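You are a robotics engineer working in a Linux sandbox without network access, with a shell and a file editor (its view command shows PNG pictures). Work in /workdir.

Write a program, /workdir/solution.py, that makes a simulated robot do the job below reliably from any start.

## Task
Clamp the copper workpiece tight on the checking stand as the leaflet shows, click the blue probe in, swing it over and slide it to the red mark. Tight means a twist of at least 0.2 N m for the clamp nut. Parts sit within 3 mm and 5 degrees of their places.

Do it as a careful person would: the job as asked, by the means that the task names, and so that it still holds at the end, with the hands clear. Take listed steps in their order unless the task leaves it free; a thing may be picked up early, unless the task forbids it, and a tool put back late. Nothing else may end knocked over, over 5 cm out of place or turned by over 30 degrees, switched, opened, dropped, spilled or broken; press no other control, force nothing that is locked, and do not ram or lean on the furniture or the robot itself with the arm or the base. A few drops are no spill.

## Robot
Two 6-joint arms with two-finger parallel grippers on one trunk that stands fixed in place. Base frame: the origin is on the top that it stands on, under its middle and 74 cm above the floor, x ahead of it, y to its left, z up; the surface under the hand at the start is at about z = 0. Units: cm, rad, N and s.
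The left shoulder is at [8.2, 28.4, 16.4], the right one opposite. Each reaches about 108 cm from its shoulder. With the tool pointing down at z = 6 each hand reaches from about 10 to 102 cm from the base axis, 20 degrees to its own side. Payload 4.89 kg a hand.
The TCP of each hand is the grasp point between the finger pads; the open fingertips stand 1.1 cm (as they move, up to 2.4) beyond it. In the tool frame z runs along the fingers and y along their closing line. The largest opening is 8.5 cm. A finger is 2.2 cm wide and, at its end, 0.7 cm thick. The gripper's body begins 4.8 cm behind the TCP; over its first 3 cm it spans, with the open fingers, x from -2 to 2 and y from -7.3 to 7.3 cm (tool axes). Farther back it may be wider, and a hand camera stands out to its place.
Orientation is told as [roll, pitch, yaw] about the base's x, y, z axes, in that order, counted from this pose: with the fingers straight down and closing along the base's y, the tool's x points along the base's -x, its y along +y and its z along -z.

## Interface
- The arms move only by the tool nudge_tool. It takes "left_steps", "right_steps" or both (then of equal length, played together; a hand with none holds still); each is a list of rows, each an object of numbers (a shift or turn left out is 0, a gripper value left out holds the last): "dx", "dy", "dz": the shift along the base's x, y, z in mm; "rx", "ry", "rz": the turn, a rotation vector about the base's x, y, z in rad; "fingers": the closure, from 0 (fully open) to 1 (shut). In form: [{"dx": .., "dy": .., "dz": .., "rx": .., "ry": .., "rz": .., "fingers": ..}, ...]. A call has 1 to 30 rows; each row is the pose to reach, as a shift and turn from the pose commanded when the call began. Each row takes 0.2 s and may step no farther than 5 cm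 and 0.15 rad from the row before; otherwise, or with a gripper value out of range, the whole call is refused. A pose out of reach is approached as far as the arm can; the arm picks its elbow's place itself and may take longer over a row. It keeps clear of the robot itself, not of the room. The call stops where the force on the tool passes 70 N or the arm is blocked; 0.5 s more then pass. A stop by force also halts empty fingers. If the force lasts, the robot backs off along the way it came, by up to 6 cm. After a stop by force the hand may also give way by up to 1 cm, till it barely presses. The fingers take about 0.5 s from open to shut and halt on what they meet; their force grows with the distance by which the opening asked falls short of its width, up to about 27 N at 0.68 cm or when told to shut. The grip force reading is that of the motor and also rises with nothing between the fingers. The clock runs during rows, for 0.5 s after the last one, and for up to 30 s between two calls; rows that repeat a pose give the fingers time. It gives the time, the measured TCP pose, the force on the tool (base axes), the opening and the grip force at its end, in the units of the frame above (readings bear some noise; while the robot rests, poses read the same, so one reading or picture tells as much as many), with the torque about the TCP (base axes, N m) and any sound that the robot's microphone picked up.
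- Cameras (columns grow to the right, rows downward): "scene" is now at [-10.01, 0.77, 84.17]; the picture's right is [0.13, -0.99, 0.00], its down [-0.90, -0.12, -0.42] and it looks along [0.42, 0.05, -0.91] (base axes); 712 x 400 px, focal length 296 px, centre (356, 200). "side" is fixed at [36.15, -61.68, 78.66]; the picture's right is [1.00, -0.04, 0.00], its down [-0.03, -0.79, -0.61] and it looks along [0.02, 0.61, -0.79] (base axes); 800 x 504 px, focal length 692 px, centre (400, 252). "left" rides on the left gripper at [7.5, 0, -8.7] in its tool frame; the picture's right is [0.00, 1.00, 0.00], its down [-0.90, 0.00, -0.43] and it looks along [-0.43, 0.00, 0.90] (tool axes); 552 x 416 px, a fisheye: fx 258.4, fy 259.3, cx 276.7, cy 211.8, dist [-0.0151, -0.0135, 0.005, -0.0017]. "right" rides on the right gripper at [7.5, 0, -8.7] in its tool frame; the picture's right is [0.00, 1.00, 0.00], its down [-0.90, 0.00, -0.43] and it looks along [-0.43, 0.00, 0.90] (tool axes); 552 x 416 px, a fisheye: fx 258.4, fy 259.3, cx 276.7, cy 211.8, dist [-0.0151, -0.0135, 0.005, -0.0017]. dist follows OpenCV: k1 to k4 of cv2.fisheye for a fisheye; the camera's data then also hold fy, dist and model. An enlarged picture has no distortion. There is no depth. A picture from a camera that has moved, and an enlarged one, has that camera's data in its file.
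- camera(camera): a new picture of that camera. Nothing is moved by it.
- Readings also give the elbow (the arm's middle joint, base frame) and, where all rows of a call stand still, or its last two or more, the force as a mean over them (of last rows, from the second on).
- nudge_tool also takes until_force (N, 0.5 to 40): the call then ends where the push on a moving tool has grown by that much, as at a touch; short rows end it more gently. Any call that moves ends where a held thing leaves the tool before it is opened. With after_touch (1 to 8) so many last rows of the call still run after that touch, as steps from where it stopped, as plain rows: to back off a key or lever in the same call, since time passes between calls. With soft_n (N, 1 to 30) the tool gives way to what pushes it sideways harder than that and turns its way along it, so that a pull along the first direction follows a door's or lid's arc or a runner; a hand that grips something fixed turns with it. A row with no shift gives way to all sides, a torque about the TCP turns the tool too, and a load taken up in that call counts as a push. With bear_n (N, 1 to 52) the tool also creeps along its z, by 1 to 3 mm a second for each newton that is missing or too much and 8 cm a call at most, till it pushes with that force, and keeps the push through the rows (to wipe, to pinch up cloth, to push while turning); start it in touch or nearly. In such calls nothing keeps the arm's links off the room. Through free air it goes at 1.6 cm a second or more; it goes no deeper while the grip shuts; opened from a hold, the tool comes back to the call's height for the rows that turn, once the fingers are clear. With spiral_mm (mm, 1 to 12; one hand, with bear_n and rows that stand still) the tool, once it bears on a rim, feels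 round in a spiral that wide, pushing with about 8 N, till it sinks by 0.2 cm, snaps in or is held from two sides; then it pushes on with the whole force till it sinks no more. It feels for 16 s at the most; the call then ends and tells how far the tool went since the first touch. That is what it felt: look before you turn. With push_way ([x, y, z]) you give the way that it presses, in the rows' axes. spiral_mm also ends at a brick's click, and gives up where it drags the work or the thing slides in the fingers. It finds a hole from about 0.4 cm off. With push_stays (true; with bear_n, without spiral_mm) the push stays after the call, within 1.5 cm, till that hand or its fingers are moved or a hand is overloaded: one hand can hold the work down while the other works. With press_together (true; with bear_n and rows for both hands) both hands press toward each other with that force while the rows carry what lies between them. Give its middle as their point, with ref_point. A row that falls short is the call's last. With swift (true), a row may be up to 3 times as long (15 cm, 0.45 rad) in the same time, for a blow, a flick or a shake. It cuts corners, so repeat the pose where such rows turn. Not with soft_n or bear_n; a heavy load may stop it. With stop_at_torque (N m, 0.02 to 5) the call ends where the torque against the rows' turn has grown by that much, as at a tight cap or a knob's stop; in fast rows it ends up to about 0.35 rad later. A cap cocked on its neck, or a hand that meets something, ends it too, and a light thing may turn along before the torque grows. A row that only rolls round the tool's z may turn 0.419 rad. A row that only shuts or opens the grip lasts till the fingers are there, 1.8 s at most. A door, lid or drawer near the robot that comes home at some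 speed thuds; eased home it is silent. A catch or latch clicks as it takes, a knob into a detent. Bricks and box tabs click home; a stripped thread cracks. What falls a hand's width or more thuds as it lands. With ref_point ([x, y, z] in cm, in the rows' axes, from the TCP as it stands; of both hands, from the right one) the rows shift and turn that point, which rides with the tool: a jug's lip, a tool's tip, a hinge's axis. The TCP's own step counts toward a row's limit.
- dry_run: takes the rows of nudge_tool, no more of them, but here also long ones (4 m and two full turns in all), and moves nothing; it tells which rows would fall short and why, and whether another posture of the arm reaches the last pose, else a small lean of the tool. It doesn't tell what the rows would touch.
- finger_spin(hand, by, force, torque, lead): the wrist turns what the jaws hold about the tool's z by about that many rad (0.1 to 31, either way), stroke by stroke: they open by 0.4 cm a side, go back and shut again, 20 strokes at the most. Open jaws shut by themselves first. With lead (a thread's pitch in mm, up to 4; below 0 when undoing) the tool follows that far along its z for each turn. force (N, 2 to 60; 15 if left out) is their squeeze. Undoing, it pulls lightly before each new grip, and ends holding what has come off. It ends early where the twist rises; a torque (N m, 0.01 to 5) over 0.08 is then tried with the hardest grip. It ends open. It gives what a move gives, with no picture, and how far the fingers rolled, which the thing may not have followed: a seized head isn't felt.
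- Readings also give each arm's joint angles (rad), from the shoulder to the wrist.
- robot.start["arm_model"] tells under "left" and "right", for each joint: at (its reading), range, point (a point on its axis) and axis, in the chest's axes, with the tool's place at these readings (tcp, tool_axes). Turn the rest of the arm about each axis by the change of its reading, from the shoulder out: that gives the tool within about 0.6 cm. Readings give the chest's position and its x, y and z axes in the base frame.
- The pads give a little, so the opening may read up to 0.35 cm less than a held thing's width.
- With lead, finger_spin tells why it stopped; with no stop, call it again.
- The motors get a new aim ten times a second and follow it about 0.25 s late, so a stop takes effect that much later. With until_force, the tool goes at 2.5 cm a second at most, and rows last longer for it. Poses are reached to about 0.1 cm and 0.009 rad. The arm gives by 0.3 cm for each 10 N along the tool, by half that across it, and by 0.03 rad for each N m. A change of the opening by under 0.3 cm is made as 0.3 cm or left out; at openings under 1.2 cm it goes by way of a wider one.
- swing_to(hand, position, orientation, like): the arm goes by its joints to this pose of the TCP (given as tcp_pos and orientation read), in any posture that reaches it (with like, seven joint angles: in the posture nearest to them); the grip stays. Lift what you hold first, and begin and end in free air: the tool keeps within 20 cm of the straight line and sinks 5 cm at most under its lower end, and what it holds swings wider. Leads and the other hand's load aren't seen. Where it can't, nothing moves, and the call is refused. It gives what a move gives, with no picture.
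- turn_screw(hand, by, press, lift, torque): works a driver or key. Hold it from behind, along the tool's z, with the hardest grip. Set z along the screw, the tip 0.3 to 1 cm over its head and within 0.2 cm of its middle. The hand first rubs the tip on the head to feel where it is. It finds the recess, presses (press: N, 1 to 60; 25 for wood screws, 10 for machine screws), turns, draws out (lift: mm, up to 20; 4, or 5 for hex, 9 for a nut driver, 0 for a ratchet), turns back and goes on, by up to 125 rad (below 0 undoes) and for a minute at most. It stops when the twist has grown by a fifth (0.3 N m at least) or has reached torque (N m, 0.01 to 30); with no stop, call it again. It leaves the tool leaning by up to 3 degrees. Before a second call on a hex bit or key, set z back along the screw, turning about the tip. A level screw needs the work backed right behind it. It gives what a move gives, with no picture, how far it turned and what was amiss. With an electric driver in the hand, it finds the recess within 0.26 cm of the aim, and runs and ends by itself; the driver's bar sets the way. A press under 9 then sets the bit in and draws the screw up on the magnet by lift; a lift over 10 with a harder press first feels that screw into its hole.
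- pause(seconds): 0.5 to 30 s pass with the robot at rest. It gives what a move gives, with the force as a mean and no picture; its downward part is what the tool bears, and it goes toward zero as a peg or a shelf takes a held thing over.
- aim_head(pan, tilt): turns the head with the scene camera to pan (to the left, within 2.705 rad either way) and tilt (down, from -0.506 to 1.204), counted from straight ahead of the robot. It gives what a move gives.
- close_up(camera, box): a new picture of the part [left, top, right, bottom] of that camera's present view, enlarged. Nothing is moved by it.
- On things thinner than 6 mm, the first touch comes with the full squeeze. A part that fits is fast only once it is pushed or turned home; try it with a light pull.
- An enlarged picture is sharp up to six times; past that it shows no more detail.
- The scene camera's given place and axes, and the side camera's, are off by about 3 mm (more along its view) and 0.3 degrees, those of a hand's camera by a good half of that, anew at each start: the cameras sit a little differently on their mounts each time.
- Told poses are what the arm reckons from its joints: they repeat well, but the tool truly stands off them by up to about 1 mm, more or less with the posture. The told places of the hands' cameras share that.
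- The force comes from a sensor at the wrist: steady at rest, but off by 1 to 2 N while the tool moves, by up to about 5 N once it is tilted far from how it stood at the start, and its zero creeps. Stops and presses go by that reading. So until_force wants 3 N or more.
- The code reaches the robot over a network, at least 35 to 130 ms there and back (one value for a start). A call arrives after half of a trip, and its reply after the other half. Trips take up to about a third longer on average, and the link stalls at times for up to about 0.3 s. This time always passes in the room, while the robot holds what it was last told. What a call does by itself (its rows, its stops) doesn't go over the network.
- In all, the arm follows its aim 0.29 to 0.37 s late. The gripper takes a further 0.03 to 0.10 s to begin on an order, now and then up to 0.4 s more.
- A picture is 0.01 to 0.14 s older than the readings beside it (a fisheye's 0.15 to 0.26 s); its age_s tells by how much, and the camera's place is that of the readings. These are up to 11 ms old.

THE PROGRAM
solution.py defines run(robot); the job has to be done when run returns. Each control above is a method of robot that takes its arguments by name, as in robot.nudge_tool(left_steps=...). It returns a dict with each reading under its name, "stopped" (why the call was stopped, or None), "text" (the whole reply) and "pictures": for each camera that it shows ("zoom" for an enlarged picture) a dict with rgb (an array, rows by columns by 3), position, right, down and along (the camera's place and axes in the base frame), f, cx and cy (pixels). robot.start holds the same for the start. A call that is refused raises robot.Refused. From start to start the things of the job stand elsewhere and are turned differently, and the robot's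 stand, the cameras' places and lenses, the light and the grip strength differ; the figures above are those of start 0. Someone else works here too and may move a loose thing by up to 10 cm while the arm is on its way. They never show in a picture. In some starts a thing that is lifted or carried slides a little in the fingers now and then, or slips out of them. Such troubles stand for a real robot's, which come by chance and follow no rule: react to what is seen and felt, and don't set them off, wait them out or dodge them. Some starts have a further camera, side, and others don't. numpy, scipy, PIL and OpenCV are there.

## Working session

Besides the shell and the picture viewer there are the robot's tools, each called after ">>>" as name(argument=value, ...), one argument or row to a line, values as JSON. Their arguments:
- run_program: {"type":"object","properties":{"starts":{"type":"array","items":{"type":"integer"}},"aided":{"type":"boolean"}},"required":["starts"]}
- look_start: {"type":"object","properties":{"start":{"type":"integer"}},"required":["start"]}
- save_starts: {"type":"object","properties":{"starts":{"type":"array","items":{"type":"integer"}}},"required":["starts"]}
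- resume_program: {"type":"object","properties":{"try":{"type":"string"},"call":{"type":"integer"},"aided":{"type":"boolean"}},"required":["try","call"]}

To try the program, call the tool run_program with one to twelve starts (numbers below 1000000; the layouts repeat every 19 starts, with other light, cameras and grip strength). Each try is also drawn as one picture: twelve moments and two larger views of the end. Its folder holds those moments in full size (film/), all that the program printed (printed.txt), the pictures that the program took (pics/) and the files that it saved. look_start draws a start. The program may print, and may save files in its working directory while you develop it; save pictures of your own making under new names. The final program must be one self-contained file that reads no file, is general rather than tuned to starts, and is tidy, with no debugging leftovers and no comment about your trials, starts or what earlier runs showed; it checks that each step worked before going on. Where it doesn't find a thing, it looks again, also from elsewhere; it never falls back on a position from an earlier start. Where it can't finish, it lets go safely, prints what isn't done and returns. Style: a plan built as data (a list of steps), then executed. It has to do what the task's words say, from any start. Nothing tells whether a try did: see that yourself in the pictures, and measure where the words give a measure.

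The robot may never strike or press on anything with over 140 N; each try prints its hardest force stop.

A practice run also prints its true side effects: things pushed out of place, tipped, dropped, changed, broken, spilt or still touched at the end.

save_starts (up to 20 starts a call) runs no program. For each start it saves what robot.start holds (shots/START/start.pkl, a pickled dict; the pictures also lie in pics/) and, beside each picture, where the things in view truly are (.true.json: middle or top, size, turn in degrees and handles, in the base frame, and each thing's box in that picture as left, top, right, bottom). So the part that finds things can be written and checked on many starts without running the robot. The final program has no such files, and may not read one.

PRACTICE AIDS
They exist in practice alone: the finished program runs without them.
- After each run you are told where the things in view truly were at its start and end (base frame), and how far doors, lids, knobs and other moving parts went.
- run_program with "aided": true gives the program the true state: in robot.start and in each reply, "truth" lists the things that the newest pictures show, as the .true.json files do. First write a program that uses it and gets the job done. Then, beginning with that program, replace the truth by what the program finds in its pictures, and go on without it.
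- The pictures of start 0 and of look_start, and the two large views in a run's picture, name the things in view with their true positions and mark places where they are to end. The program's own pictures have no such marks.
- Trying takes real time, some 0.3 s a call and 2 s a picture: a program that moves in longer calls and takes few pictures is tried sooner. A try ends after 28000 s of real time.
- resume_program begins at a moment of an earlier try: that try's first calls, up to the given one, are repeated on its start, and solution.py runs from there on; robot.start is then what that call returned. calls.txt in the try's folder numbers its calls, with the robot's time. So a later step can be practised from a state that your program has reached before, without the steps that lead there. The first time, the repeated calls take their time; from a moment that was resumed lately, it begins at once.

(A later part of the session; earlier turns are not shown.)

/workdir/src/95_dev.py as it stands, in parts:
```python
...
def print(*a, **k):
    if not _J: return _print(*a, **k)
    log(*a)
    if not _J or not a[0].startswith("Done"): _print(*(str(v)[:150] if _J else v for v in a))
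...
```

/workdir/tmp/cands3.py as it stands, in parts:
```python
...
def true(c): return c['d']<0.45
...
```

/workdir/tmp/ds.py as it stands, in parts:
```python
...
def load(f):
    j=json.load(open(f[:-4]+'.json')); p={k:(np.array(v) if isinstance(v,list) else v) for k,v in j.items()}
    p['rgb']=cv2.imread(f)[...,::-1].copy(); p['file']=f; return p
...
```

```bash
cd /workdir; cat src/50_hand.py src/40_search.py
```

```text
# ---------------------------------------------------------------- the hands

class Trouble(Exception):
    """Something that the job needs could not be done."""


class OutOfReach(Trouble):
    """A part is not to be found, or no hand gets at it."""


@dataclass
class Hold:
    """A part between the fingers, with its pose in the hand's axes.

    The flat pads leave that pose no yaw but none or half a turn.
    """
    part: Part
    local: np.ndarray
    span: float

    @classmethod
    def between(cls, hand_pose, part, pose):
        flip = np.pi * (part.has_heading(pose) and np.cos(pose[3] - hand_pose[3]) < 0)
        offset = (pose[:3] - hand_pose[:3]) @ axes_of(hand_pose) * [1, 0, 1]
        lean = pose[4] - np.cos(flip) * hand_pose[4]
        local = pose_of(offset, flip, wrapped(lean, np.pi * (2 - part.two_ended)))
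        return cls(part, local, part.spans(pose, hand_pose))

    def is_straight(self):
        """Whether the part stands well enough along the fingers to be fitted."""
        return (abs(self.local[[0, 4]]) < self.part.play).all()

    def pivoted(self, pitch):
        """The part's pose, if it has turned to that pitch about the spot where it is pinched."""
        pinch, flip = -1.7 * UP, self.local[3]
        turned = pose_of(pinch, 0, (pitch - self.local[4]) * np.cos(flip))
        return pose_of(point_on(turned, self.local[:3] - pinch), flip, pitch)

    def seen_in(self, view, hand_pose):
        """The part's pose in the fingers as a view shows it: it may have sunk, or even turned."""
        outline = self.part.detail or self.part.outline

        def best(trials, grain, toll):
            strays = np.linalg.norm((trials - self.pivoted(trials[0, 4]))[:, [0, 2]], axis=1)
            return best_of(zip(view.score(outline, carried(hand_pose, trials), grain) - toll * strays, trials))

        def fitted(start, spread, grains, toll):
            local = fit(lambda v: [(view, outline, carried(hand_pose, v))], start, spread, grains)
            return best(local[None], 0.03, toll)

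        unmoved, down = grid(self.local, x=around(0.09, 0.03), y=around(0.18, 0.03)), -UP @ axes_of(hand_pose)
        gripped = self.balls()[:, 2].max() + finger_reach(self.span)
        dropped = np.vstack([shifted(unmoved, drop * down) for drop in np.arange(0, max(gripped, 0.1), 0.05)])
        score, sunk = fitted(best(dropped, 0.035, 0)[1], [0.05, 0.05, 0.15, 0, 0.005], (0.035, 0.03), 0)
        shifts = dict(x=around(1, 0.1), y=[0, sunk[1]], z=around(1.2, 0.1))
        trials = [best(grid(self.pivoted(pitch), **shifts), 0.06, 0.16)
                  for pitch in self.local[4] + around(0.6, 0.03)]
        trials.sort(key=lambda pair: -pair[0])
        rival, askew = best_of(fitted(start, [0.3, 0.05, 0.3, 0, 0.1], (0.07, 0.05, 0.03), 0.16)
                               for _, start in trials[:8])
        differs = np.linalg.norm((askew - sunk) * [0.4, 0, 0.4, 0, max(self.part.half)]) > 0.2
        log("hold", self.part.name, self.local, "sunk", score, sunk - self.local, "askew", rival, askew - self.local, differs)  #DEV
        return (askew if differs and rival > 1.18 * score else sunk) * [1, 0, 1, 1, 1]

    def hand_poses(self, seat):
        """The poses of the hand that hold the part in that seat."""
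        flip, lean = self.local[3:]
        yaws = seat[3] - flip + (LAPS if self.part.has_heading(seat) else ANY_YAW)
        if self.part.outline.turned:
            seat = pose_of(seat[:3], seat[3], np.copysign(seat[4], lean))
        poses = with_yaws(seat[None, :3], yaws, np.cos(flip) * wrapped(seat[4] - lean))
        return moved(poses, -self.local[:3])

    def hand_pose(self, seat, yaw):
        """That one of them which is turned most nearly to this yaw."""
        poses = self.hand_poses(seat)
        return poses[abs(poses[:, 3] - yaw).argmin()]

    def balls(self):
        spans = [np.linspace(-half, half, int(half) + 2) for half in self.part.half]
        points = np.stack(np.meshgrid(*spans), -1).reshape(-1, 3)
        return np.pad(point_on(self.local, points), ((0, 0), (0, 1)))


def carried(hand_pose, local):
    """The pose of a held part in the base frame, or of each in an array of them."""
    angles = local[..., 3:] + hand_pose[3:] * np.cos(local[..., 3:4] * [0, 1])
    return np.concatenate([point_on(hand_pose, local[..., :3]), angles], -1)


class Hand:
    """One arm with its gripper and camera."""

    CAMERA = np.array([-7.5, 0, 8.7])
    CAMERA_AXES = np.array([[0, 1, 0], [0.903, 0, 0.43], [0.43, 0, -0.903]])
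    GIVE = np.array([0.015, 0.015, 0.03])   # cm for each newton

    def __init__(self, robot, name, sounds):
        self.robot, self.name, self.sounds = robot, name, sounds
        self.side = 1 if name == "left" else -1
        self.lens = robot.start["pictures"][name]
        self.base = np.add(robot.start["arm_model"][name]["point"][0], robot.start["chest position"])
        self.mount = np.zeros(6)
        self.stand = None   # the stand's pose as this hand sees it
        self.hold = None
        self.way_out = UP   # the direction from which it has come to its place
        self.way_back = []  # its last route, reversed
        self.read(robot.start)

    def read(self, reply):
        def reading(key):
            return np.array(reply[f"{self.name}_{key}"])

        self.stopped, self.text = reply["stopped"], reply["text"]
        self.sounds += re.findall(r"\w+", " ".join(re.findall(r"heard: (.*)", self.text)))
        self.force, self.width = reading("contact_force"), float(reading("grip_width"))
        self.axes = Rotation.from_euler("xyz", reading("orientation")).as_matrix()
        joints = reading("joint angles")
        wound = self.side * (joints[6] - joints[0])
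        yaw = wound + wrapped(np.arctan2(-self.axes[0, 1], self.axes[1, 1]) - wound)
        self.pose = pose_of(reading("tcp_pos"), yaw, np.arctan2(-self.axes[2, 0], self.axes[2, 2]))

    def heading(self, poses):
        """The direction in which the arm points when the hand is at these poses."""
        out = poses[:, :3] + 24.2 * axes_of(poses)[..., 2] - self.base
        aside = np.arcsin(np.minimum(13.4 / np.hypot(out[:, 0], out[:, 1]), 1))
        return np.arctan2(out[:, 1], out[:, 0]) + self.side * aside

    def balls(self, poses, width, loaded=False):
        """The gripper, the three wrist joints and maybe the load at each pose."""
        local = gripper_balls(width)
        if loaded and self.hold:
            local = np.vstack([local, self.hold.balls()])
        axes, heading = axes_of(poses), self.heading(poses)
        across = np.stack([-np.sin(heading), np.cos(heading), 0 * heading], 1)
        third = poses[:, :3] + 24.2 * axes[..., 2]
        second = third - 10 * unit(np.cross(across, axes[..., 2]))
        wrist = np.stack([third, second, second + self.side * 12.7 * across], 1)
        centres = np.hstack([poses[:, None, :3] + local[:, :3] @ axes.transpose(0, 2, 1), wrist])
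        radii = np.broadcast_to([*local[:, 3], 6.5, 6.5, 6.5], centres.shape[:2])
        return np.dstack([centres, radii])

    def rows_to(self, poses):
        turns = Rotation.from_matrix(axes_of(poses) @ self.axes.T).as_rotvec()
        long_way = turns[:, 2] * (poses[:, 3] - self.pose[3]) < -0.5
        turns[long_way] -= 2 * np.pi * unit(turns[long_way])
        return [dict(zip(("dx", "dy", "dz", "rx", "ry", "rz"), row.tolist()))
                for row in np.hstack([10 * (poses[:, :3] - self.pose[:3]), turns])]

    def nudge(self, rows, **options):
        self.read(self.robot.nudge_tool(**{self.name + "_steps": rows}, **options))

    def dry_run(self, path):
        rows = self.rows_to(subdivided([self.pose, *path], 40, 1.2))
        return self.robot.dry_run(**{self.name + "_steps": rows})["text"]

    def can_follow(self, path):
        return "every row is in reach" in self.dry_run(path)

    def may_reach(self, pose):
        return "no clear posture" not in self.dry_run([pose])

    def follow(self, path, step=None, **options):
        """Move through these poses; tells whether the hand got to the end."""
        step = step or (2.5 if self.hold else 4.0)
        return self.play(subdivided([self.pose, *path], step, 0.032 * max(step, 2)), **options)

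    def play(self, poses, **options):
        for first in range(0, len(poses), 20):
            leg = poses[first:first + 20]
            self.nudge(self.rows_to(leg), **options)
            miss = abs(self.pose - leg[-1])
            if self.stopped or miss[:3].max() > 0.6 or miss[3:].max() > 0.05:
                return False
        return True

    def settle(self, pose):
        """Go to a pose nearby, in free air, and get there exactly."""
        for _ in range(4):
            miss = abs(self.pose - pose)
            if miss[:3].max() < 0.025 and miss[3:].max() < 0.003:
                break
            self.follow([pose], 1.0, until_force=15)
            if self.stopped:
                raise Trouble(f"the {self.name} hand has met something")

    def feel(self, pose, force=4.0, step=0.3):
        """Move gently toward a pose, stopping at a touch; tells how far it fell short."""
        self.follow([pose], step, until_force=force)
        return np.linalg.norm(self.pose[:3] - pose[:3])

    def press(self, force, **options):
        self.nudge([{}] * 8, bear_n=force, push_way=[0, 0, -1], **options)

    def bear_down(self, force, low_enough):
        """Press for as long as the hand keeps sinking."""
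        for _ in range(6):
            level = self.pose[2]
            self.press(force)
            if not low_enough < self.pose[2] < level - 0.25:
                break

    def ease(self, free_force):
        """Give way to whatever pushes harder than it did in free air."""
        for _ in range(3):
            push = self.force - free_force
            if np.linalg.norm(push) < 2.5:
                break
            self.follow([shifted(self.pose, push * self.GIVE)])

    def open_to(self, width):
        self.nudge([{"fingers": float(np.clip(1 - width / OPEN, 0, 1))}])

    def shut(self):
        self.open_to(0)
        self.wait()

    def spin(self, angle, squeeze, torque):
        """Screw on what is between the fingers; tells the twist that stopped it, if any."""
        self.read(self.robot.finger_spin(hand=self.name, by=angle, force=squeeze, torque=torque,
                                         lead=THREAD_LEAD))
        log("spin text", [l for l in self.text.split("\n") if not l.startswith(("left", "right", "chest", "clock", "head"))], truth(NUT), self.pose[2])  #DEV
        slipped = re.search(r"at about ([\d.]+) N m", self.text)
        return float(slipped[1]) if slipped else torque * ("rose to the torque" in self.text)

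    def spans(self, width):
        return abs(self.width - width) < 0.45

    def check_grip(self):
        if not self.spans(self.hold.span):
            raise Trouble(f"the {self.hold.part.name} has slipped in the fingers")

    def wait(self):
        self.read(self.robot.pause(seconds=0.5))

    def look(self, point, radius):
        """An enlarged picture of what lies within that radius of a point."""
        self.wait()
        lens = self.lens
        ray = self.CAMERA_AXES @ ((point - self.pose[:3]) @ self.axes - self.CAMERA)
        angle = np.arctan2(np.hypot(*ray[:2]), ray[2])
        bent = angle * np.polyval([*lens["dist"][::-1], 1], angle ** 2)
        middle = np.array([lens["cx"], lens["cy"]]) + lens["f"] * bent * unit(ray[:2])
        reach = lens["f"] * np.arctan(radius / np.linalg.norm(ray))
        return enlarged(self.robot, self.name, lens, middle - reach, middle + reach, self.mount)


def enlarged(robot, camera, picture, low, high, mount):
    """A new view of the part of a camera's picture between two corners."""
    size = np.array(np.shape(picture["rgb"])[1::-1])
    box = np.concatenate([np.clip(low, 0, size - 20), np.clip(high, 20, size)]).astype(int)
    return View(robot.close_up(camera=camera, box=box.tolist())["pictures"]["zoom"], mount)


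def head_views(robot, mount, areas):
    """An enlarged picture of each of these areas of the table, from the head."""
    robot.aim_head(pan=0.0, tilt=1.1)
    robot.pause(seconds=0.5)
    whole = View(robot.camera(camera="scene")["pictures"]["scene"])
    corners = [whole.project(np.array([(x, y, 1) for x in area[:, 0] for y in area[:, 1]])) for area in areas]
    return [enlarged(robot, "scene", whole.picture, box.min(0), box.max(0), mount) for box in corners]


# ------------------------------------------------------------------ search

AREA = np.array([[3.0, -38.0], [68.0, 44.0]])   # the table's part that is searched
OVERVIEW = AREA + [[-1, -7], [12, 7]]


def level_grid(area, z, step):
    xs, ys = (np.arange(low, high, step) for low, high in area.T)
    return np.stack(np.broadcast_arrays(xs[:, None], ys[None], z), -1)


def area_round(point, reach):
    return point[:2] + np.array([[-reach], [reach]])


def seeds(view, colour, area, z, step, radius):
    """Places at the level z around which the picture mostly has that colour."""
    places = level_grid(area, z, step)
    share = view.sample(view.colours[colour], view.project(places))
    share = cv2.blur(share, (max(1, int(2 * radius / step)),) * 2)
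    return places[share > 0.6]


def among_edges(view, places, reach, grain):
    """Those of the places around which the picture has many edges."""
    scale = view.pixels_per_cm(places.mean(0))
    density = cv2.blur(np.linalg.norm(view.edges(grain * scale), axis=2), (int(2 * reach * scale) | 1,) * 2)
    return places[view.sample(density, view.project(places)) > 0.31]


def best_apart(poses, scores, apart, count):
    """The best (score, pose) pairs, none nearer to a better one than that."""
    found = []
    while len(poses) and len(found) < count:
        best = scores.argmax()
        found.append((scores[best], poses[best]))
        keep = np.linalg.norm(poses[:, :2] - poses[best, :2], axis=1) > apart
        poses, scores = poses[keep], scores[keep]
    return found


def best_of(found):
    return max(found, key=lambda pair: pair[0], default=(0.0, None))


def polished(view, outline, pose, spread, grain):
    """The pose fitted ever more finely, with its score."""
    pose = fit(lambda p: [(view, outline, p)], pose, spread, (grain, 0.7 * grain, 0.5 * grain))
    return view.score(outline, pose, 0.5 * grain)[0], pose


def find_fixture(view, outline, places, yaws, grain):
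    """The best (score, pose) of a big thing standing on the table."""
    poses = with_yaws(places.reshape(-1, 3) * [1, 1, 0], yaws)
    rough = best_apart(poses, view.score(outline, poses, grain), 1.0, 5) if len(poses) else []
    return best_of(polished(view, outline, pose, [1, 1, 0, 0.1, 0], grain) for _, pose in rough)


def misgiving(view, part, pose, solids, black):
    """What speaks against a match: a less usual rest, or signs of something else.

    The nut's underside has faint edges and the probe's profile many, so a match counts for more.
    """
    def blackness(radius):
        return view.sample(black, view.project(pose[:3] + ring(radius, 0)[:, 0])).mean()

    doubt = lies(pose[4]) * (-0.1 if part is PROBE else 0.09)
    if part is NUT:
        doubt += 0.3 * blackness(2.7) + 0.4 * max(0.6 - blackness(0.8), 0)
        doubt -= 0.13 * (axes_of(pose)[:, 2] @ (view.eye - pose[:3]) < 0)
    if part is WORKPIECE and pose[4]:
        boss = (view.score(BOSS_RINGS.mirrored(-0.2), pose, grain)[0] for grain in (0.08, 0.16))
        doubt = 0.12 + 0.5 * max(0, *boss)
    if part is PIN:
        core = view.project(point_on(pose, np.outer((0, 1.5), UP)))
        doubt += 0.3 * blackness(1.9) + 0.3 * (1 - view.sample(view.colours["steel"], core).min())
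        doubt += 0.15 * sum(max(view.score(edges, pose, 0.08)[0], 0) for edges in PAST_PIN)
        doubt += np.clip(0.8 - min(solid.distance(pose[:3]) for solid in solids), 0, 0.3)
        doubt += 0.17 * (pose[2] > PLATE_TOP + 1)
    return doubt


def find_part(view, part, floor, z, pitch, area, solids):
    """Likely (score, pose) pairs of a part over a floor, with its middle at the level z.

    Places at which the picture shows one of the solids are passed over.
    """
    def sheen(poses):
        return 0.35 * view.gleam(poses) if part is PIN and pitch else np.zeros(len(poses))

    def best(poses, blur, count):
        return best_apart(poses, view.score(outline, poses, blur) + sheen(poses), 0.8, count)

    outline, grain, step = part.outline_at(pitch), part.grain, 3 * part.grain
    places = seeds(view, part.colour, area, z, step, 0.8 * (min(part.half) if lies(pitch) else part.half[1]))
    places = places[floor.is_under(places)]
    if len(places) and part.colour in ("steel", "black"):
        places = among_edges(view, places, 1.3 * part.half[1], grain)
    ends = places[:, None] + np.outer((-0.9, 1.0), UP) * part.half[1 if lies(pitch) else 2]
    uncovered = view.uncovered(solids)
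    places = places[view.sample(uncovered, view.project(ends)).any(1)]
    if not len(places):
        return []
    turn, yaws, flips = 0, [0.0], [0.0]
    if part.has_heading(pose_of(places[0], 0, pitch)):
        turn, flips = 1.3 * step / max(part.half), [0, np.pi][:2 - part.two_ended]
        yaws = around(len(flips) * QUARTER, turn)
    blur, count = (1.3 * grain, 40) if part is PIN else (1.8 * grain, 20)
    nearby = around(5 * grain, grain)
    found = [best(grid(pose, x=nearby, y=nearby, yaw=flip + np.unique([-turn / 2, 0, turn / 2])), grain, 1)[0]
             for _, pose in best(with_yaws(places, yaws, pitch), blur, count) for flip in flips]
    black = view.colours["black"] * uncovered
    found.sort(key=lambda pair: misgiving(view, part, pair[1], solids, black) - pair[0])
    fitted = [polished(view, outline, pose, [0.15, 0.15, 0, turn / 3, 0], grain) for _, pose in found[:6]]
    return [(score + sheen(pose[None])[0] - misgiving(view, part, pose, solids, black), pose)
            for score, pose in fitted]


def find_propped(view, part, pose):
    """If a part near that pose plainly leans on something, the pose in which it would lie level."""
    starts = grid(pose, z=[0.4], yaw=[0] if part.has_heading(pose) else [0, QUARTER], pitch=[-0.4, 0.4])
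    outline, spread = part.outline_at(pose[4]), [0.4, 0.4, 0.4, 0.2, 0.2]
    score, seen = best_of(polished(view, outline, start, spread, 0.15) for start in starts)
    return pose_of((*seen[:2], pose[2]), seen[3], pose[4]) if part.is_sure(score - 0.1) else None


def find_slide(view, arm):
    """The (score, frame) of the slide on the arm, while its socket is empty."""
    frames = np.array([moved(arm, (-travel, 0, 0)) for travel in np.arange(-0.3, 4.6, 0.1)])
    frame = frames[view.score(SLIDE, frames, 0.1).argmax()]
    return polished(view, SLIDE, frame, [0.05, 0.05, 0, 0, 0], 0.08)


def place_on_scale(view, arm, colour):
    """How far out along the arm's scale a colour shows, or None."""
    pixels = np.argwhere(view.colours[colour])[:, ::-1]
    along, across, _ = ((view.on_level(pixels, SCALE_TOP) - arm[:3]) @ axes_of(arm)).T
    places = -along[(along > -13) & (along < -5) & (across > -2.3) & (across < -1.0)]
    return np.median(places) if len(places) > 10 else None


def find_wood(view):
    """The level rectangles, as (pose, half sizes), that wooden blocks stand on."""
    step, wood = 0.2, view.colours["wood"]
    seen = [view.sample(wood, view.project(level_grid(AREA, z, step))) > 0.5 for z in (0, 1)]
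    blobs = cv2.findContours((seen[0] & seen[1]).astype(np.uint8), cv2.RETR_EXTERNAL,
                             cv2.CHAIN_APPROX_SIMPLE)[0]
    boxes = [cv2.minAreaRect(blob[..., ::-1].copy()) for blob in blobs]
    return [(pose_of((*(AREA[0] + step * np.array(middle)), 0), np.radians(angle)),
             step * (np.array(size) + 1) / 2)
            for middle, size, angle in boxes if min(size) * step > 2.2]
```

```bash
cd /workdir; cat src/20_vision.py; cat tmp/x_probe.py; cat tmp/ed.py; ls tmp | head -120
```

```text
# ------------------------------------------------------------------ vision
# A thing is found by laying its outline over the edges in a picture. An
# outline is an array of samples, each a point, the edge's direction there
# and a normal that has to face the camera for the edge to show.

def ring(radius, z, centre=(0, 0), facing=(0, 1), count=16):
    """A level circle; facing is its normal as (outward, upward)."""
    angle = (np.arange(count) + 0.5) * 2 * np.pi / count
    out = np.stack([np.cos(angle), np.sin(angle), 0 * angle], 1)
    return np.stack([radius * out + [*centre, z], np.cross(UP, out),
                     facing[0] * out + facing[1] * UP], 1)


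def line(start, end, facing=(0, 0, 1), count=8):
    start, end = np.array(start, float), np.array(end, float)
    points = start + np.outer((np.arange(count) + 0.5) / count, end - start)
    return np.stack(np.broadcast_arrays(points, unit(end - start), facing), 1)


def flanks(radius, low, high, count=8):
    """The two silhouette lines of a cylinder."""
    return np.vstack([line((0, y, low), (0, y, high), (1, 0, 0), count)
                      for y in (-radius, radius)])


def shading(radius, low, high, count=10):
    """Lines of light and shade along a cylinder, which show when it is seen from the side."""
    return np.vstack([line((radius * np.cos(a), radius * np.sin(a), low),
                           (radius * np.cos(a), radius * np.sin(a), high), (1, 0, -1), count)
                      for a in (-0.64, -0.2, 0.2, 0.64)])


def rectangle(x0, x1, y0, y1, z, corner=0.5, count=8):
    """A level rectangle without its rounded corners."""
    return np.vstack(
        [line((x, y0 + corner, z), (x, y1 - corner, z), count=count) for x in (x0, x1)]
        + [line((x0 + corner, y, z), (x1 - corner, y, z), count=count) for y in (y0, y1)])


class Outline:
    def __init__(self, *edges, turned=False, glance=0.0):
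        """A turned body looks alike from all round: its x axis faces the eye.

        A face that is seen at a flatter angle than glance shows no edges.
        """
        self.samples = np.vstack(edges)
        self.turned, self.glance = turned, glance

    def above(self, z):
        """The outline of a thing that is hidden up to that level."""
        return Outline(self.samples[self.samples[:, 0, 2] > z], turned=self.turned, glance=self.glance)

    def mirrored(self, z):
        """The outline's mirror image about that level."""
        return Outline(self.samples * [1, 1, -1] + np.outer((2 * z, 0, 0), UP), turned=self.turned)

    def placed(self, poses, eye):
        """Points, directions and visibility for each of the poses."""
        axes = axes_of(poses)
        if self.turned:
            side = unit(np.cross(axes[..., 2], eye - poses[:, :3]))
            axes = np.stack([np.cross(side, axes[..., 2]), side, axes[..., 2]], -1)
        moved = self.samples.reshape(-1, 3) @ axes.transpose(0, 2, 1)
        points = moved[:, 0::3] + poses[:, None, :3]
        facing = np.einsum("nmk,nmk->nm", moved[:, 2::3], eye - points)
        return points, moved[:, 1::3], facing > self.glance * np.linalg.norm(eye - poses[:, None, :3], axis=2)


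class View:
    """An undistorted picture with its camera and its edges."""

    def __init__(self, picture, mount=np.zeros(6)):
        self.picture = picture
        self.rgb = np.asarray(picture["rgb"], np.float32)
        self.focal = picture["f"]
        self.centre = np.array([picture["cx"], picture["cy"]])
        self.fields = {}
        self.correct(mount)

    def correct(self, mount):
        """Allow for the shift and turn of the camera on its mount."""
        self.mount = mount  #DEV
        told = np.array([self.picture[k] for k in ("right", "down", "along")])
        self.eye = self.picture["position"] + mount[:3] @ told
        self.axes = Rotation.from_rotvec(mount[3:]).as_matrix() @ told

    def project(self, points):
        local = (points - self.eye) @ self.axes.T
        return self.centre + self.focal * local[..., :2] / np.maximum(local[..., 2:], 0.1)

    def on_level(self, pixels, z):
        """Where the rays through these pixels meet the level z."""
        rays = self.axes[2] + (pixels - self.centre) / self.focal @ self.axes[:2]
        return self.eye + rays * (z - self.eye[2]) / rays[..., 2:]

    def pixels_per_cm(self, point):
        return self.focal / ((point - self.eye) @ self.axes[2])

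    def sample(self, image, pixels):
        """The image's values at these pixels, zero outside it."""
        flat = pixels.reshape(-1, 2).astype(np.float32)
        maps = np.pad(flat, ((0, 256 - len(flat) % 256), (0, 0))).reshape(-1, 256, 2)
        values = cv2.remap(image, maps, None, cv2.INTER_LINEAR).reshape((-1,) + image.shape[2:])
        return values[:len(flat)].reshape(pixels.shape[:-1] + image.shape[2:])

    @cached_property
    def colours(self):
        """A mask for each kind of colour, judged against the grey of the table."""
        rgb = cv2.blur(self.rgb, (3, 3)) + 1
        light = rgb.mean(2)
        tint = rgb / light[..., None]
        tint /= np.median(tint[np.ptp(tint, axis=2) < 0.3], axis=0)
        warm = tint[..., 0] - tint[..., 2]
        green = tint[..., 1] - (tint[..., 0] + tint[..., 2]) / 2
        light = light / np.median(light)
        lit, glare = light > 0.25, (rgb[..., 0] > 240) & (warm > 0.1)
        masks = {
            "copper": glare | lit & (warm > 0.65) & (green < -0.03) & (green > -0.35),
            "wood": lit & (warm > 0.3) & (warm < 0.85) & (green > -0.02),
            "red": (warm > 0.6) & (green < -0.45),
            "yellow": lit & (warm > 0.7) & (green > 0.1),
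            "blue": warm < -0.85,
            "slate": lit & (warm < -0.1) & (warm > -0.42),
            "black": light < 0.52,
            "steel": (light > 0.35) & (abs(warm) < 0.25),
        }
        return {name: mask.astype(np.float32) for name, mask in masks.items()}

    def uncovered(self, solids):
        """A mask of the picture without the silhouettes of these solids."""
        mask = np.ones(self.rgb.shape[:2], np.float32)
        for solid in solids:
            corners = solid.corners()
            if ((corners - self.eye) @ self.axes[2]).max() > 3:
                pixels = np.clip(self.project(corners), -20000, 20000).astype(np.int32)
                cv2.fillConvexPoly(mask, cv2.convexHull(pixels), 0)
        return mask

    def edges(self, blur):
        """Per pixel, the edge's doubled direction; weak edges count fully."""
        blur = round(max(blur, 0.8), 1)
        if blur not in self.fields:
            mix = np.array([[1, 1, 1], [0.7, 0, -0.7], [-0.4, 0.8, -0.4]], np.float32)
            smooth = cv2.GaussianBlur(self.rgb @ mix.T / 3, (0, 0), blur)
            gy, gx = np.gradient(smooth, axis=(0, 1))
            energy = (gx * gx + gy * gy).sum(2)
            noise = 3 * np.median(energy) + (0.3 / blur) ** 2
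            level = cv2.GaussianBlur(energy, (0, 0), 1.5 * blur) + 0.25 * energy + noise
            field = np.dstack([(gx * gx - gy * gy).sum(2), 2 * (gx * gy).sum(2)])
            self.fields[blur] = (field / level[..., None]).astype(np.float32)
        return self.fields[blur]

    @cached_property
    def streaks(self):
        """Per pixel, by how much a narrow streak near it outshines its sides."""
        scale = self.pixels_per_cm(self.on_level(np.array(self.rgb.shape[1::-1]) / 2, 1))
        wide, near = (cv2.getStructuringElement(cv2.MORPH_ELLIPSE, (int(size * scale) | 1,) * 2)
                      for size in (1.3, 0.5))
        light = cv2.blur(self.rgb.mean(2), (3, 3)) + 5
        return cv2.dilate(light / cv2.morphologyEx(light, cv2.MORPH_OPEN, wide) - 1, near)

    def gleam(self, poses):
        """How brightly a steel rod at each pose shines along its length, from 0 to 1."""
        points = poses[:, None, :3] + around(1.0, 0.5)[:, None] * axes_of(poses)[:, None, :, 2]
        return np.clip(self.sample(self.streaks, self.project(points)).min(1), 0, 1)

    def trace(self, outline, poses):
        """Pixels, normals in the picture and visibility of an outline."""
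        points, directions, shown = outline.placed(poses, self.eye)
        pixels = self.project(points)
        along = unit(self.project(points + 0.01 * directions) - pixels)
        return pixels, along[..., ::-1] * [1, -1], shown

    def agreement(self, pixels, normals, blur):
        field = self.sample(self.edges(blur), pixels)
        nx, ny = normals[..., 0], normals[..., 1]
        return field[..., 0] * (nx * nx - ny * ny) + field[..., 1] * 2 * nx * ny

    def score(self, outline, poses, grain):
        """How well each pose fits, about 0 to 1, for edges blurred by grain cm."""
        poses = np.atleast_2d(poses)
        blur = grain * self.pixels_per_cm(poses[:, :3].mean(0))
        scores = []
        for first in range(0, len(poses), 2000):
            pixels, normals, shown = self.trace(outline, poses[first:first + 2000])
            total = (self.agreement(pixels, normals, blur) * shown).sum(1)
            scores.append(total / np.maximum(shown.sum(1), 1))
        return np.concatenate(scores)

    def snap(self, outline, pose, grain):
        """For each sample of the outline, the nearest edge across it."""
        blur = max(grain * self.pixels_per_cm(pose[:3]), 0.8)
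        pixels, normals, shown = (a[0] for a in self.trace(outline, pose[None]))
        steps = np.linspace(-3, 3, 49)
        across = pixels[:, None] + normals[:, None] * steps[:, None] * blur
        profile = self.agreement(across, normals[:, None], blur)
        peak = (profile * np.exp(-steps ** 2 / 10)).argmax(1)
        near = np.maximum(profile, 0) ** 2 * (abs(steps - steps[peak, None]) < 1.1)
        offset = near @ steps / (near.sum(1) + 1e-6) * blur
        weight = np.clip(profile[np.arange(len(peak)), peak], 0, 1) * shown / blur
        return pixels + normals * offset[:, None], normals * weight[:, None]


def fit(sightings, start, spread, grains):
    """Adjust values till the outlines lie on their edges.

    sightings(values) lists (view, outline, pose); spread is how far each
    value may plausibly be off, zero for one that is known.
    """
    start, spread = np.array(start, float), np.array(spread, float)

    def misfit(free, targets):
        rests = [free]
        for (view, outline, pose), (edge, pull) in zip(sightings(start + free * spread), targets):
            pixels = view.project(outline.placed(pose[None], view.eye)[0][0])
            gap = 2 * ((pixels - edge) * pull).sum(1)
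            rests.append(np.sign(gap) * np.sqrt(np.log1p(gap ** 2)))
        return np.concatenate(rests)

    free = np.zeros(len(start))
    for grain in grains:
        targets = [view.snap(outline, pose, grain)
                   for view, outline, pose in sightings(start + free * spread)]
        free = least_squares(misfit, free, args=(targets,), method="lm", max_nfev=200).x
    return start + free * spread




_run, _travel = run, Worker.travel
_left = []
_rng = []
def travel(self, hand, goal, *then):
    if hand.hold and hand.hold.part in _left and hand.hold.is_straight():
        rng = _rng[0]
        for path in self.routes(hand, goal):
            if hand.can_follow([*path, *then]):
                _left.remove(hand.hold.part)
                poses = subdivided([hand.pose, *path], 2.5, 0.08)
                k = int(len(poses) * rng.uniform(0.6, 1))
                hand.play(poses[:k])
                hand.follow([shifted(hand.pose, (*rng.uniform(-1, 3, 1), *rng.uniform(-3, 0, 1), 0))])
                log("=========== DROP", hand.hold.part.name, hand.pose, k, len(poses))
                hand.open_to(hand.width + 1.0); hand.wait(); hand.shut()
                raise Trouble("dropped for a test")
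    return _travel(self, hand, goal, *then)
Worker.travel = travel
def run(robot):
    _rng[:] = [np.random.default_rng(int(abs(robot.start["left_tcp_pos"][0] * 100 + robot.start["right_tcp_pos"][1] * 1000)))]
    _left[:] = [PROBE]
    if len(PLAN) > 9: del PLAN[1:7]; del PLAN[4:6]
    _run(robot)
ATTEMPTS = 6
def sub(f, old, new):
    f='/workdir/src/'+f
    s=open(f).read(); assert s.count(old)==1, (f, old, s.count(old)); open(f,'w').write(s.replace(old,new))
def between(f, start, end, new):
    f='/workdir/src/'+f
    s=open(f).read(); assert s.count(start)==1,(f,start,s.count(start)); a=s.index(start); b=s.index(end,a+1) if end else len(s)
    open(f,'w').write(s[:a]+new+s[b:])
a.txt
b.txt
benches.pkl
brief.sh
build.sh
calib.py
cands.pkl
cands.py
cands2.pkl
cands2.py
cands3.py
cands4.pkl
cands4.py
cands5.py
collect.py
dims.py
ds.py
e.py
e1.py
e10.py
e2.py
e3.py
e4.py
e5.py
e6.py
e7.py
e8.py
e9.py
ed.py
exp.sh
g1.py
lib0.py
lying.pkl
m.png
m2.png
mont.py
mounts.pkl
o1
o1.txt
o2
o2.txt
ov.py
ov0.png
ov1.png
ov2.png
ov3.png
replay.py
s0.txt
s1.txt
src_bak_042
src_bak_045
src_bak_050
src_bak_063
t1.py
t2.py
t3.py
t_203.py
t_203b.py
t_67.py
t_69.py
t_69b.py
t_69c.py
t_69d.py
t_69e.py
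t_7.py
t_a.py
t_bench.py
t_bias.py
t_cam.py
t_diff.py
t_dims.py
t_exam.py
t_false.py
t_gap.py
t_h12.py
t_h13.py
t_hold.py
t_hold2.py
t_hold3.py
t_holder.py
t_inv.py
t_lie.py
t_mast.py
t_mc.py
t_parts.py
t_pin.py
t_probe.py
t_prof.py
t_ring.py
t_show.py
t_slide.py
t_survey.py
t_sv.py
t_swing.py
t_w2.py
t_wash.py
t_wash2.py
t_wood.py
tri.py
v1.py
v2.py
v3.py
x1.py
x2.py
x_drag.py
x_drop.py
x_giveup.py
x_probe.py
x_profile.py
x_slip.py
```

```bash
cd /workdir; ls shots | head -80 | tr '\n' ' '; python3 - <<'E'
import json,glob
f=sorted(glob.glob('shots/0/pics/*scene*.true.json'))
print(f)
d=json.load(open(f[0]))
for t in (d if isinstance(d,list) else d.get('things',d)): print(t)
E
cat tmp/t_holder.py
```

```text
0 1 10 11 12 13 14 15 16 17 18 2 3 4 5 6 7 8 9 ['shots/0/pics/000_scene.true.json']
{'name': 'locating pin', 'centre': [25.7, 2.0, 1.5], 'size': [1.0, 1.0, 3.0], 'yaw': 126.0, 'tilt': 0, 'foot_top_z': [0.0, 3.0]}
{'name': 'locating pin', 'centre': [15.8, -13.4, 1.5], 'size': [1.0, 1.0, 3.0], 'yaw': -63.0, 'tilt': 0, 'foot_top_z': [0.0, 3.0]}
{'name': 'copper test workpiece', 'centre': [22.8, -8.9, 0.8], 'size': [11.4, 4.4, 1.6], 'yaw': -103.0, 'tilt': 0, 'foot_top_z': [0.0, 1.6], 'box': [381, 208, 422, 234]}
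{'name': 'clamp washer', 'centre': [44.5, 10.5, 2.1], 'size': [2.6, 2.6, 0.4], 'yaw': -90.0, 'tilt': 0, 'foot_top_z': [1.9, 2.3], 'box': [344, 147, 352, 155]}
{'name': 'clamp nut', 'centre': [24.5, 27.4, 0.8], 'size': [2.6, 2.6, 1.5], 'yaw': -8.0, 'tilt': 0, 'foot_top_z': [0.0, 1.5], 'box': [280, 197, 289, 206]}
{'name': 'gauging probe', 'centre': [27.0, -23.0, 6.6], 'size': [2.3, 2.3, 12.0], 'yaw': -90.0, 'tilt': 0, 'foot_top_z': [0.6, 12.6], 'box': [450, 194, 465, 211]}
{'name': 'probe leaflet', 'centre': [57.9, -9.2, 13.3], 'size': [42.0, 19.3, 26.5], 'yaw': -90.0, 'tilt': 0, 'foot_top_z': [0.0, 26.5], 'box': [346, 46, 502, 157]}
{'name': 'notebook', 'centre': [60.0, 35.0, 0.7], 'size': [15.5, 21.0, 1.3], 'yaw': -84.0, 'tilt': 0, 'foot_top_z': [0.0, 1.3], 'box': [261, 87, 311, 135]}
{'name': 'swing arm', 'centre': [42.3, -15.3, 8.0], 'handles': [[40.7, -23.2, 10.4]], 'moves': 'turns', 'axis': [0.0, 0.0, 1.0], 'pivot': [43.0, -9.9, 0.0], 'now': 80.0, 'shut_open': [0.0, 80.0], 'box': [406, 145, 462, 167]}
{'name': 'probe slide', 'centre': [40.9, -16.8, 7.9], 'handles': [[41.7, -17.0, 8.2]], 'moves': 'slides', 'axis': [-0.17, -0.98, 0.0], 'now': 0.0, 'shut_open': [0.0, 4.2], 'box': [430, 152, 441, 169]}
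import sys,pickle,numpy as np,cv2
sys.path.insert(0,'/workdir')
from solution import *
S=[]
for run,calls,c in (('067_start75',(112,140),(22,-28)),('067_start77',(125,),(27,-28)),('067_start78',(112,144),(27,-23)),('063_start69',(938,932),(27,-23))):
    for n in pickle.load(open(f'runs/{run}/notes.pkl','rb')):
        if n['call'] in calls:
            pic=dict(n['picture']); pic['rgb']=cv2.imdecode(pic['rgb'],1)
            S.append((View(pic,n['mount']),pose_of((*c,0))))
best=[]
for a in np.arange(1.2,2.3,.1):
  for b in np.arange(1.8,3,.1):
    for z in np.arange(3.6,5.2,.2):
        o=Outline(rectangle(-a,a,-b,b,z,.3),ring(.65,z))
        best.append((np.mean([v.score(o,p,.08)[0] for v,p in S]),a,b,z))
best.sort(reverse=True); print(np.array(best[:5]))
_,a,b,z=best[0]
ims=[]
for v,p in S:
    im=np.ascontiguousarray(v.picture['rgb'][...,::-1])
    for zz,col in ((z,(0,255,0)),(0,(0,0,255))):
        for q in v.project(point_on(p,rectangle(-a,a,-b,b,zz,.0)[:,0])): cv2.circle(im,tuple(int(t) for t in q),1,col,-1)
    c=v.project(p[:3]+2*UP).astype(int); r=int(5*v.pixels_per_cm(p[:3]+2*UP))
    im=np.pad(im,((400,400),(400,400),(0,0)))[c[1]+400-r:c[1]+400+r,c[0]+400-r:c[0]+400+r]
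    ims.append(cv2.resize(im,(260,260)))
cv2.imwrite('tmp/m.png',np.hstack(ims))
```

```bash
cd /workdir; python3 - <<'E'
import json,glob
for s in range(19):
    d=json.load(open(f'shots/{s}/pics/000_scene.true.json'))
    d=d if isinstance(d,list) else d.get('things',d)
    g={t['name']:t for t in d}
    print(s,[ (k[:8],g[k]['centre'][:2],g[k].get('yaw',g[k].get('now'))) for k in ('gauging probe','probe leaflet','clamp washer') if k in g], g.get('swing arm',{}).get('pivot'), g.get('swing arm',{}).get('now'), g.get('probe slide',{}).get('axis'))
E
```

```text
0 [('gauging ', [27.0, -23.0], -90.0), ('probe le', [57.9, -9.2], -90.0), ('clamp wa', [44.5, 10.5], -90.0)] [43.0, -9.9, 0.0] 80.0 [-0.17, -0.98, 0.0]
1 [('gauging ', [27.0, -28.0], -90.0), ('probe le', [60.6, -5.5], -88.0), ('clamp wa', [44.5, 5.5], -90.0)] [43.0, -14.9, 0.0] 80.0 [-0.17, -0.98, 0.0]
2 [('gauging ', [27.0, -23.0], -90.0), ('probe le', [57.9, -11.9], -88.0), ('clamp wa', [44.5, 10.5], -90.0)] [43.0, -9.9, 0.0] 80.0 [-0.17, -0.98, 0.0]
3 [('gauging ', [27.0, -23.0], -90.0), ('probe le', [59.5, -5.9], -91.0), ('clamp wa', [44.5, 10.5], -90.0)] [43.0, -9.9, 0.0] 80.0 [-0.17, -0.98, 0.0]
4 [('gauging ', [27.0, -23.0], -90.0), ('probe le', [60.4, -14.8], -96.0), ('clamp wa', [44.5, 10.5], -90.0)] [43.0, -9.9, 0.0] 80.0 [-0.17, -0.98, 0.0]
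5 [('gauging ', [22.0, -18.0], -90.0), ('probe le', [52.8, -12.8], -96.0), ('clamp wa', [39.5, 15.5], -90.0)] [38.0, -4.9, 0.0] 80.0 [-0.17, -0.98, 0.0]
6 [('gauging ', [22.0, -28.0], -90.0), ('probe le', [55.5, -13.2], -90.0), ('clamp wa', [39.5, 5.5], -90.0)] [38.0, -14.9, 0.0] 80.0 [-0.17, -0.98, 0.0]
7 [('gauging ', [27.0, -23.0], -90.0), ('probe le', [58.2, 1.3], -91.0), ('clamp wa', [44.5, 10.5], -90.0)] [43.0, -9.9, 0.0] 80.0 [-0.17, -0.98, 0.0]
8 [('gauging ', [27.0, -28.0], -90.0), ('probe le', [60.7, -8.4], -93.0), ('clamp wa', [44.5, 5.5], -90.0)] [43.0, -14.9, 0.0] 80.0 [-0.17, -0.98, 0.0]
9 [('gauging ', [27.0, -28.0], -90.0), ('probe le', [59.6, -2.6], -97.0), ('clamp wa', [44.5, 5.5], -90.0)] [43.0, -14.9, 0.0] 80.0 [-0.17, -0.98, 0.0]
10 [('gauging ', [27.0, -23.0], -90.0), ('probe le', [59.2, -17.6], -91.0), ('clamp wa', [44.5, 10.5], -90.0)] [43.0, -9.9, 0.0] 80.0 [-0.17, -0.98, 0.0]
11 [('gauging ', [27.0, -23.0], -90.0), ('probe le', [61.0, -12.6], -86.0), ('clamp wa', [44.5, 10.5], -90.0)] [43.0, -9.9, 0.0] 80.0 [-0.17, -0.98, 0.0]
12 [('gauging ', [27.0, -23.0], -90.0), ('probe le', [58.6, -1.0], -86.0), ('clamp wa', [44.5, 10.5], -90.0)] [43.0, -9.9, 0.0] 80.0 [-0.17, -0.98, 0.0]
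13 [('gauging ', [17.0, -18.0], -90.0), ('probe le', [52.5, -0.2], -91.0), ('clamp wa', [34.5, 15.5], -90.0)] [33.0, -4.9, 0.0] 80.0 [-0.17, -0.98, 0.0]
14 [('gauging ', [27.0, -23.0], -90.0), ('probe le', [60.6, 3.2], -93.0), ('clamp wa', [44.5, 10.5], -90.0)] [43.0, -9.9, 0.0] 80.0 [-0.17, -0.98, 0.0]
15 [('gauging ', [22.0, -28.0], -90.0), ('probe le', [56.9, -11.0], -90.0), ('clamp wa', [39.5, 5.5], -90.0)] [38.0, -14.9, 0.0] 80.0 [-0.17, -0.98, 0.0]
16 [('gauging ', [27.0, -23.0], -90.0), ('probe le', [61.9, -8.9], -91.0), ('clamp wa', [44.5, 10.5], -90.0)] [43.0, -9.9, 0.0] 80.0 [-0.17, -0.98, 0.0]
17 [('gauging ', [27.0, -23.0], -90.0), ('probe le', [60.6, -3.1], -90.0), ('clamp wa', [44.5, 10.5], -90.0)] [43.0, -9.9, 0.0] 80.0 [-0.17, -0.98, 0.0]
18 [('gauging ', [22.0, -28.0], -90.0), ('probe le', [56.4, -3.3], -91.0), ('clamp wa', [39.5, 5.5], -90.0)] [38.0, -14.9, 0.0] 80.0 [-0.17, -0.98, 0.0]
```

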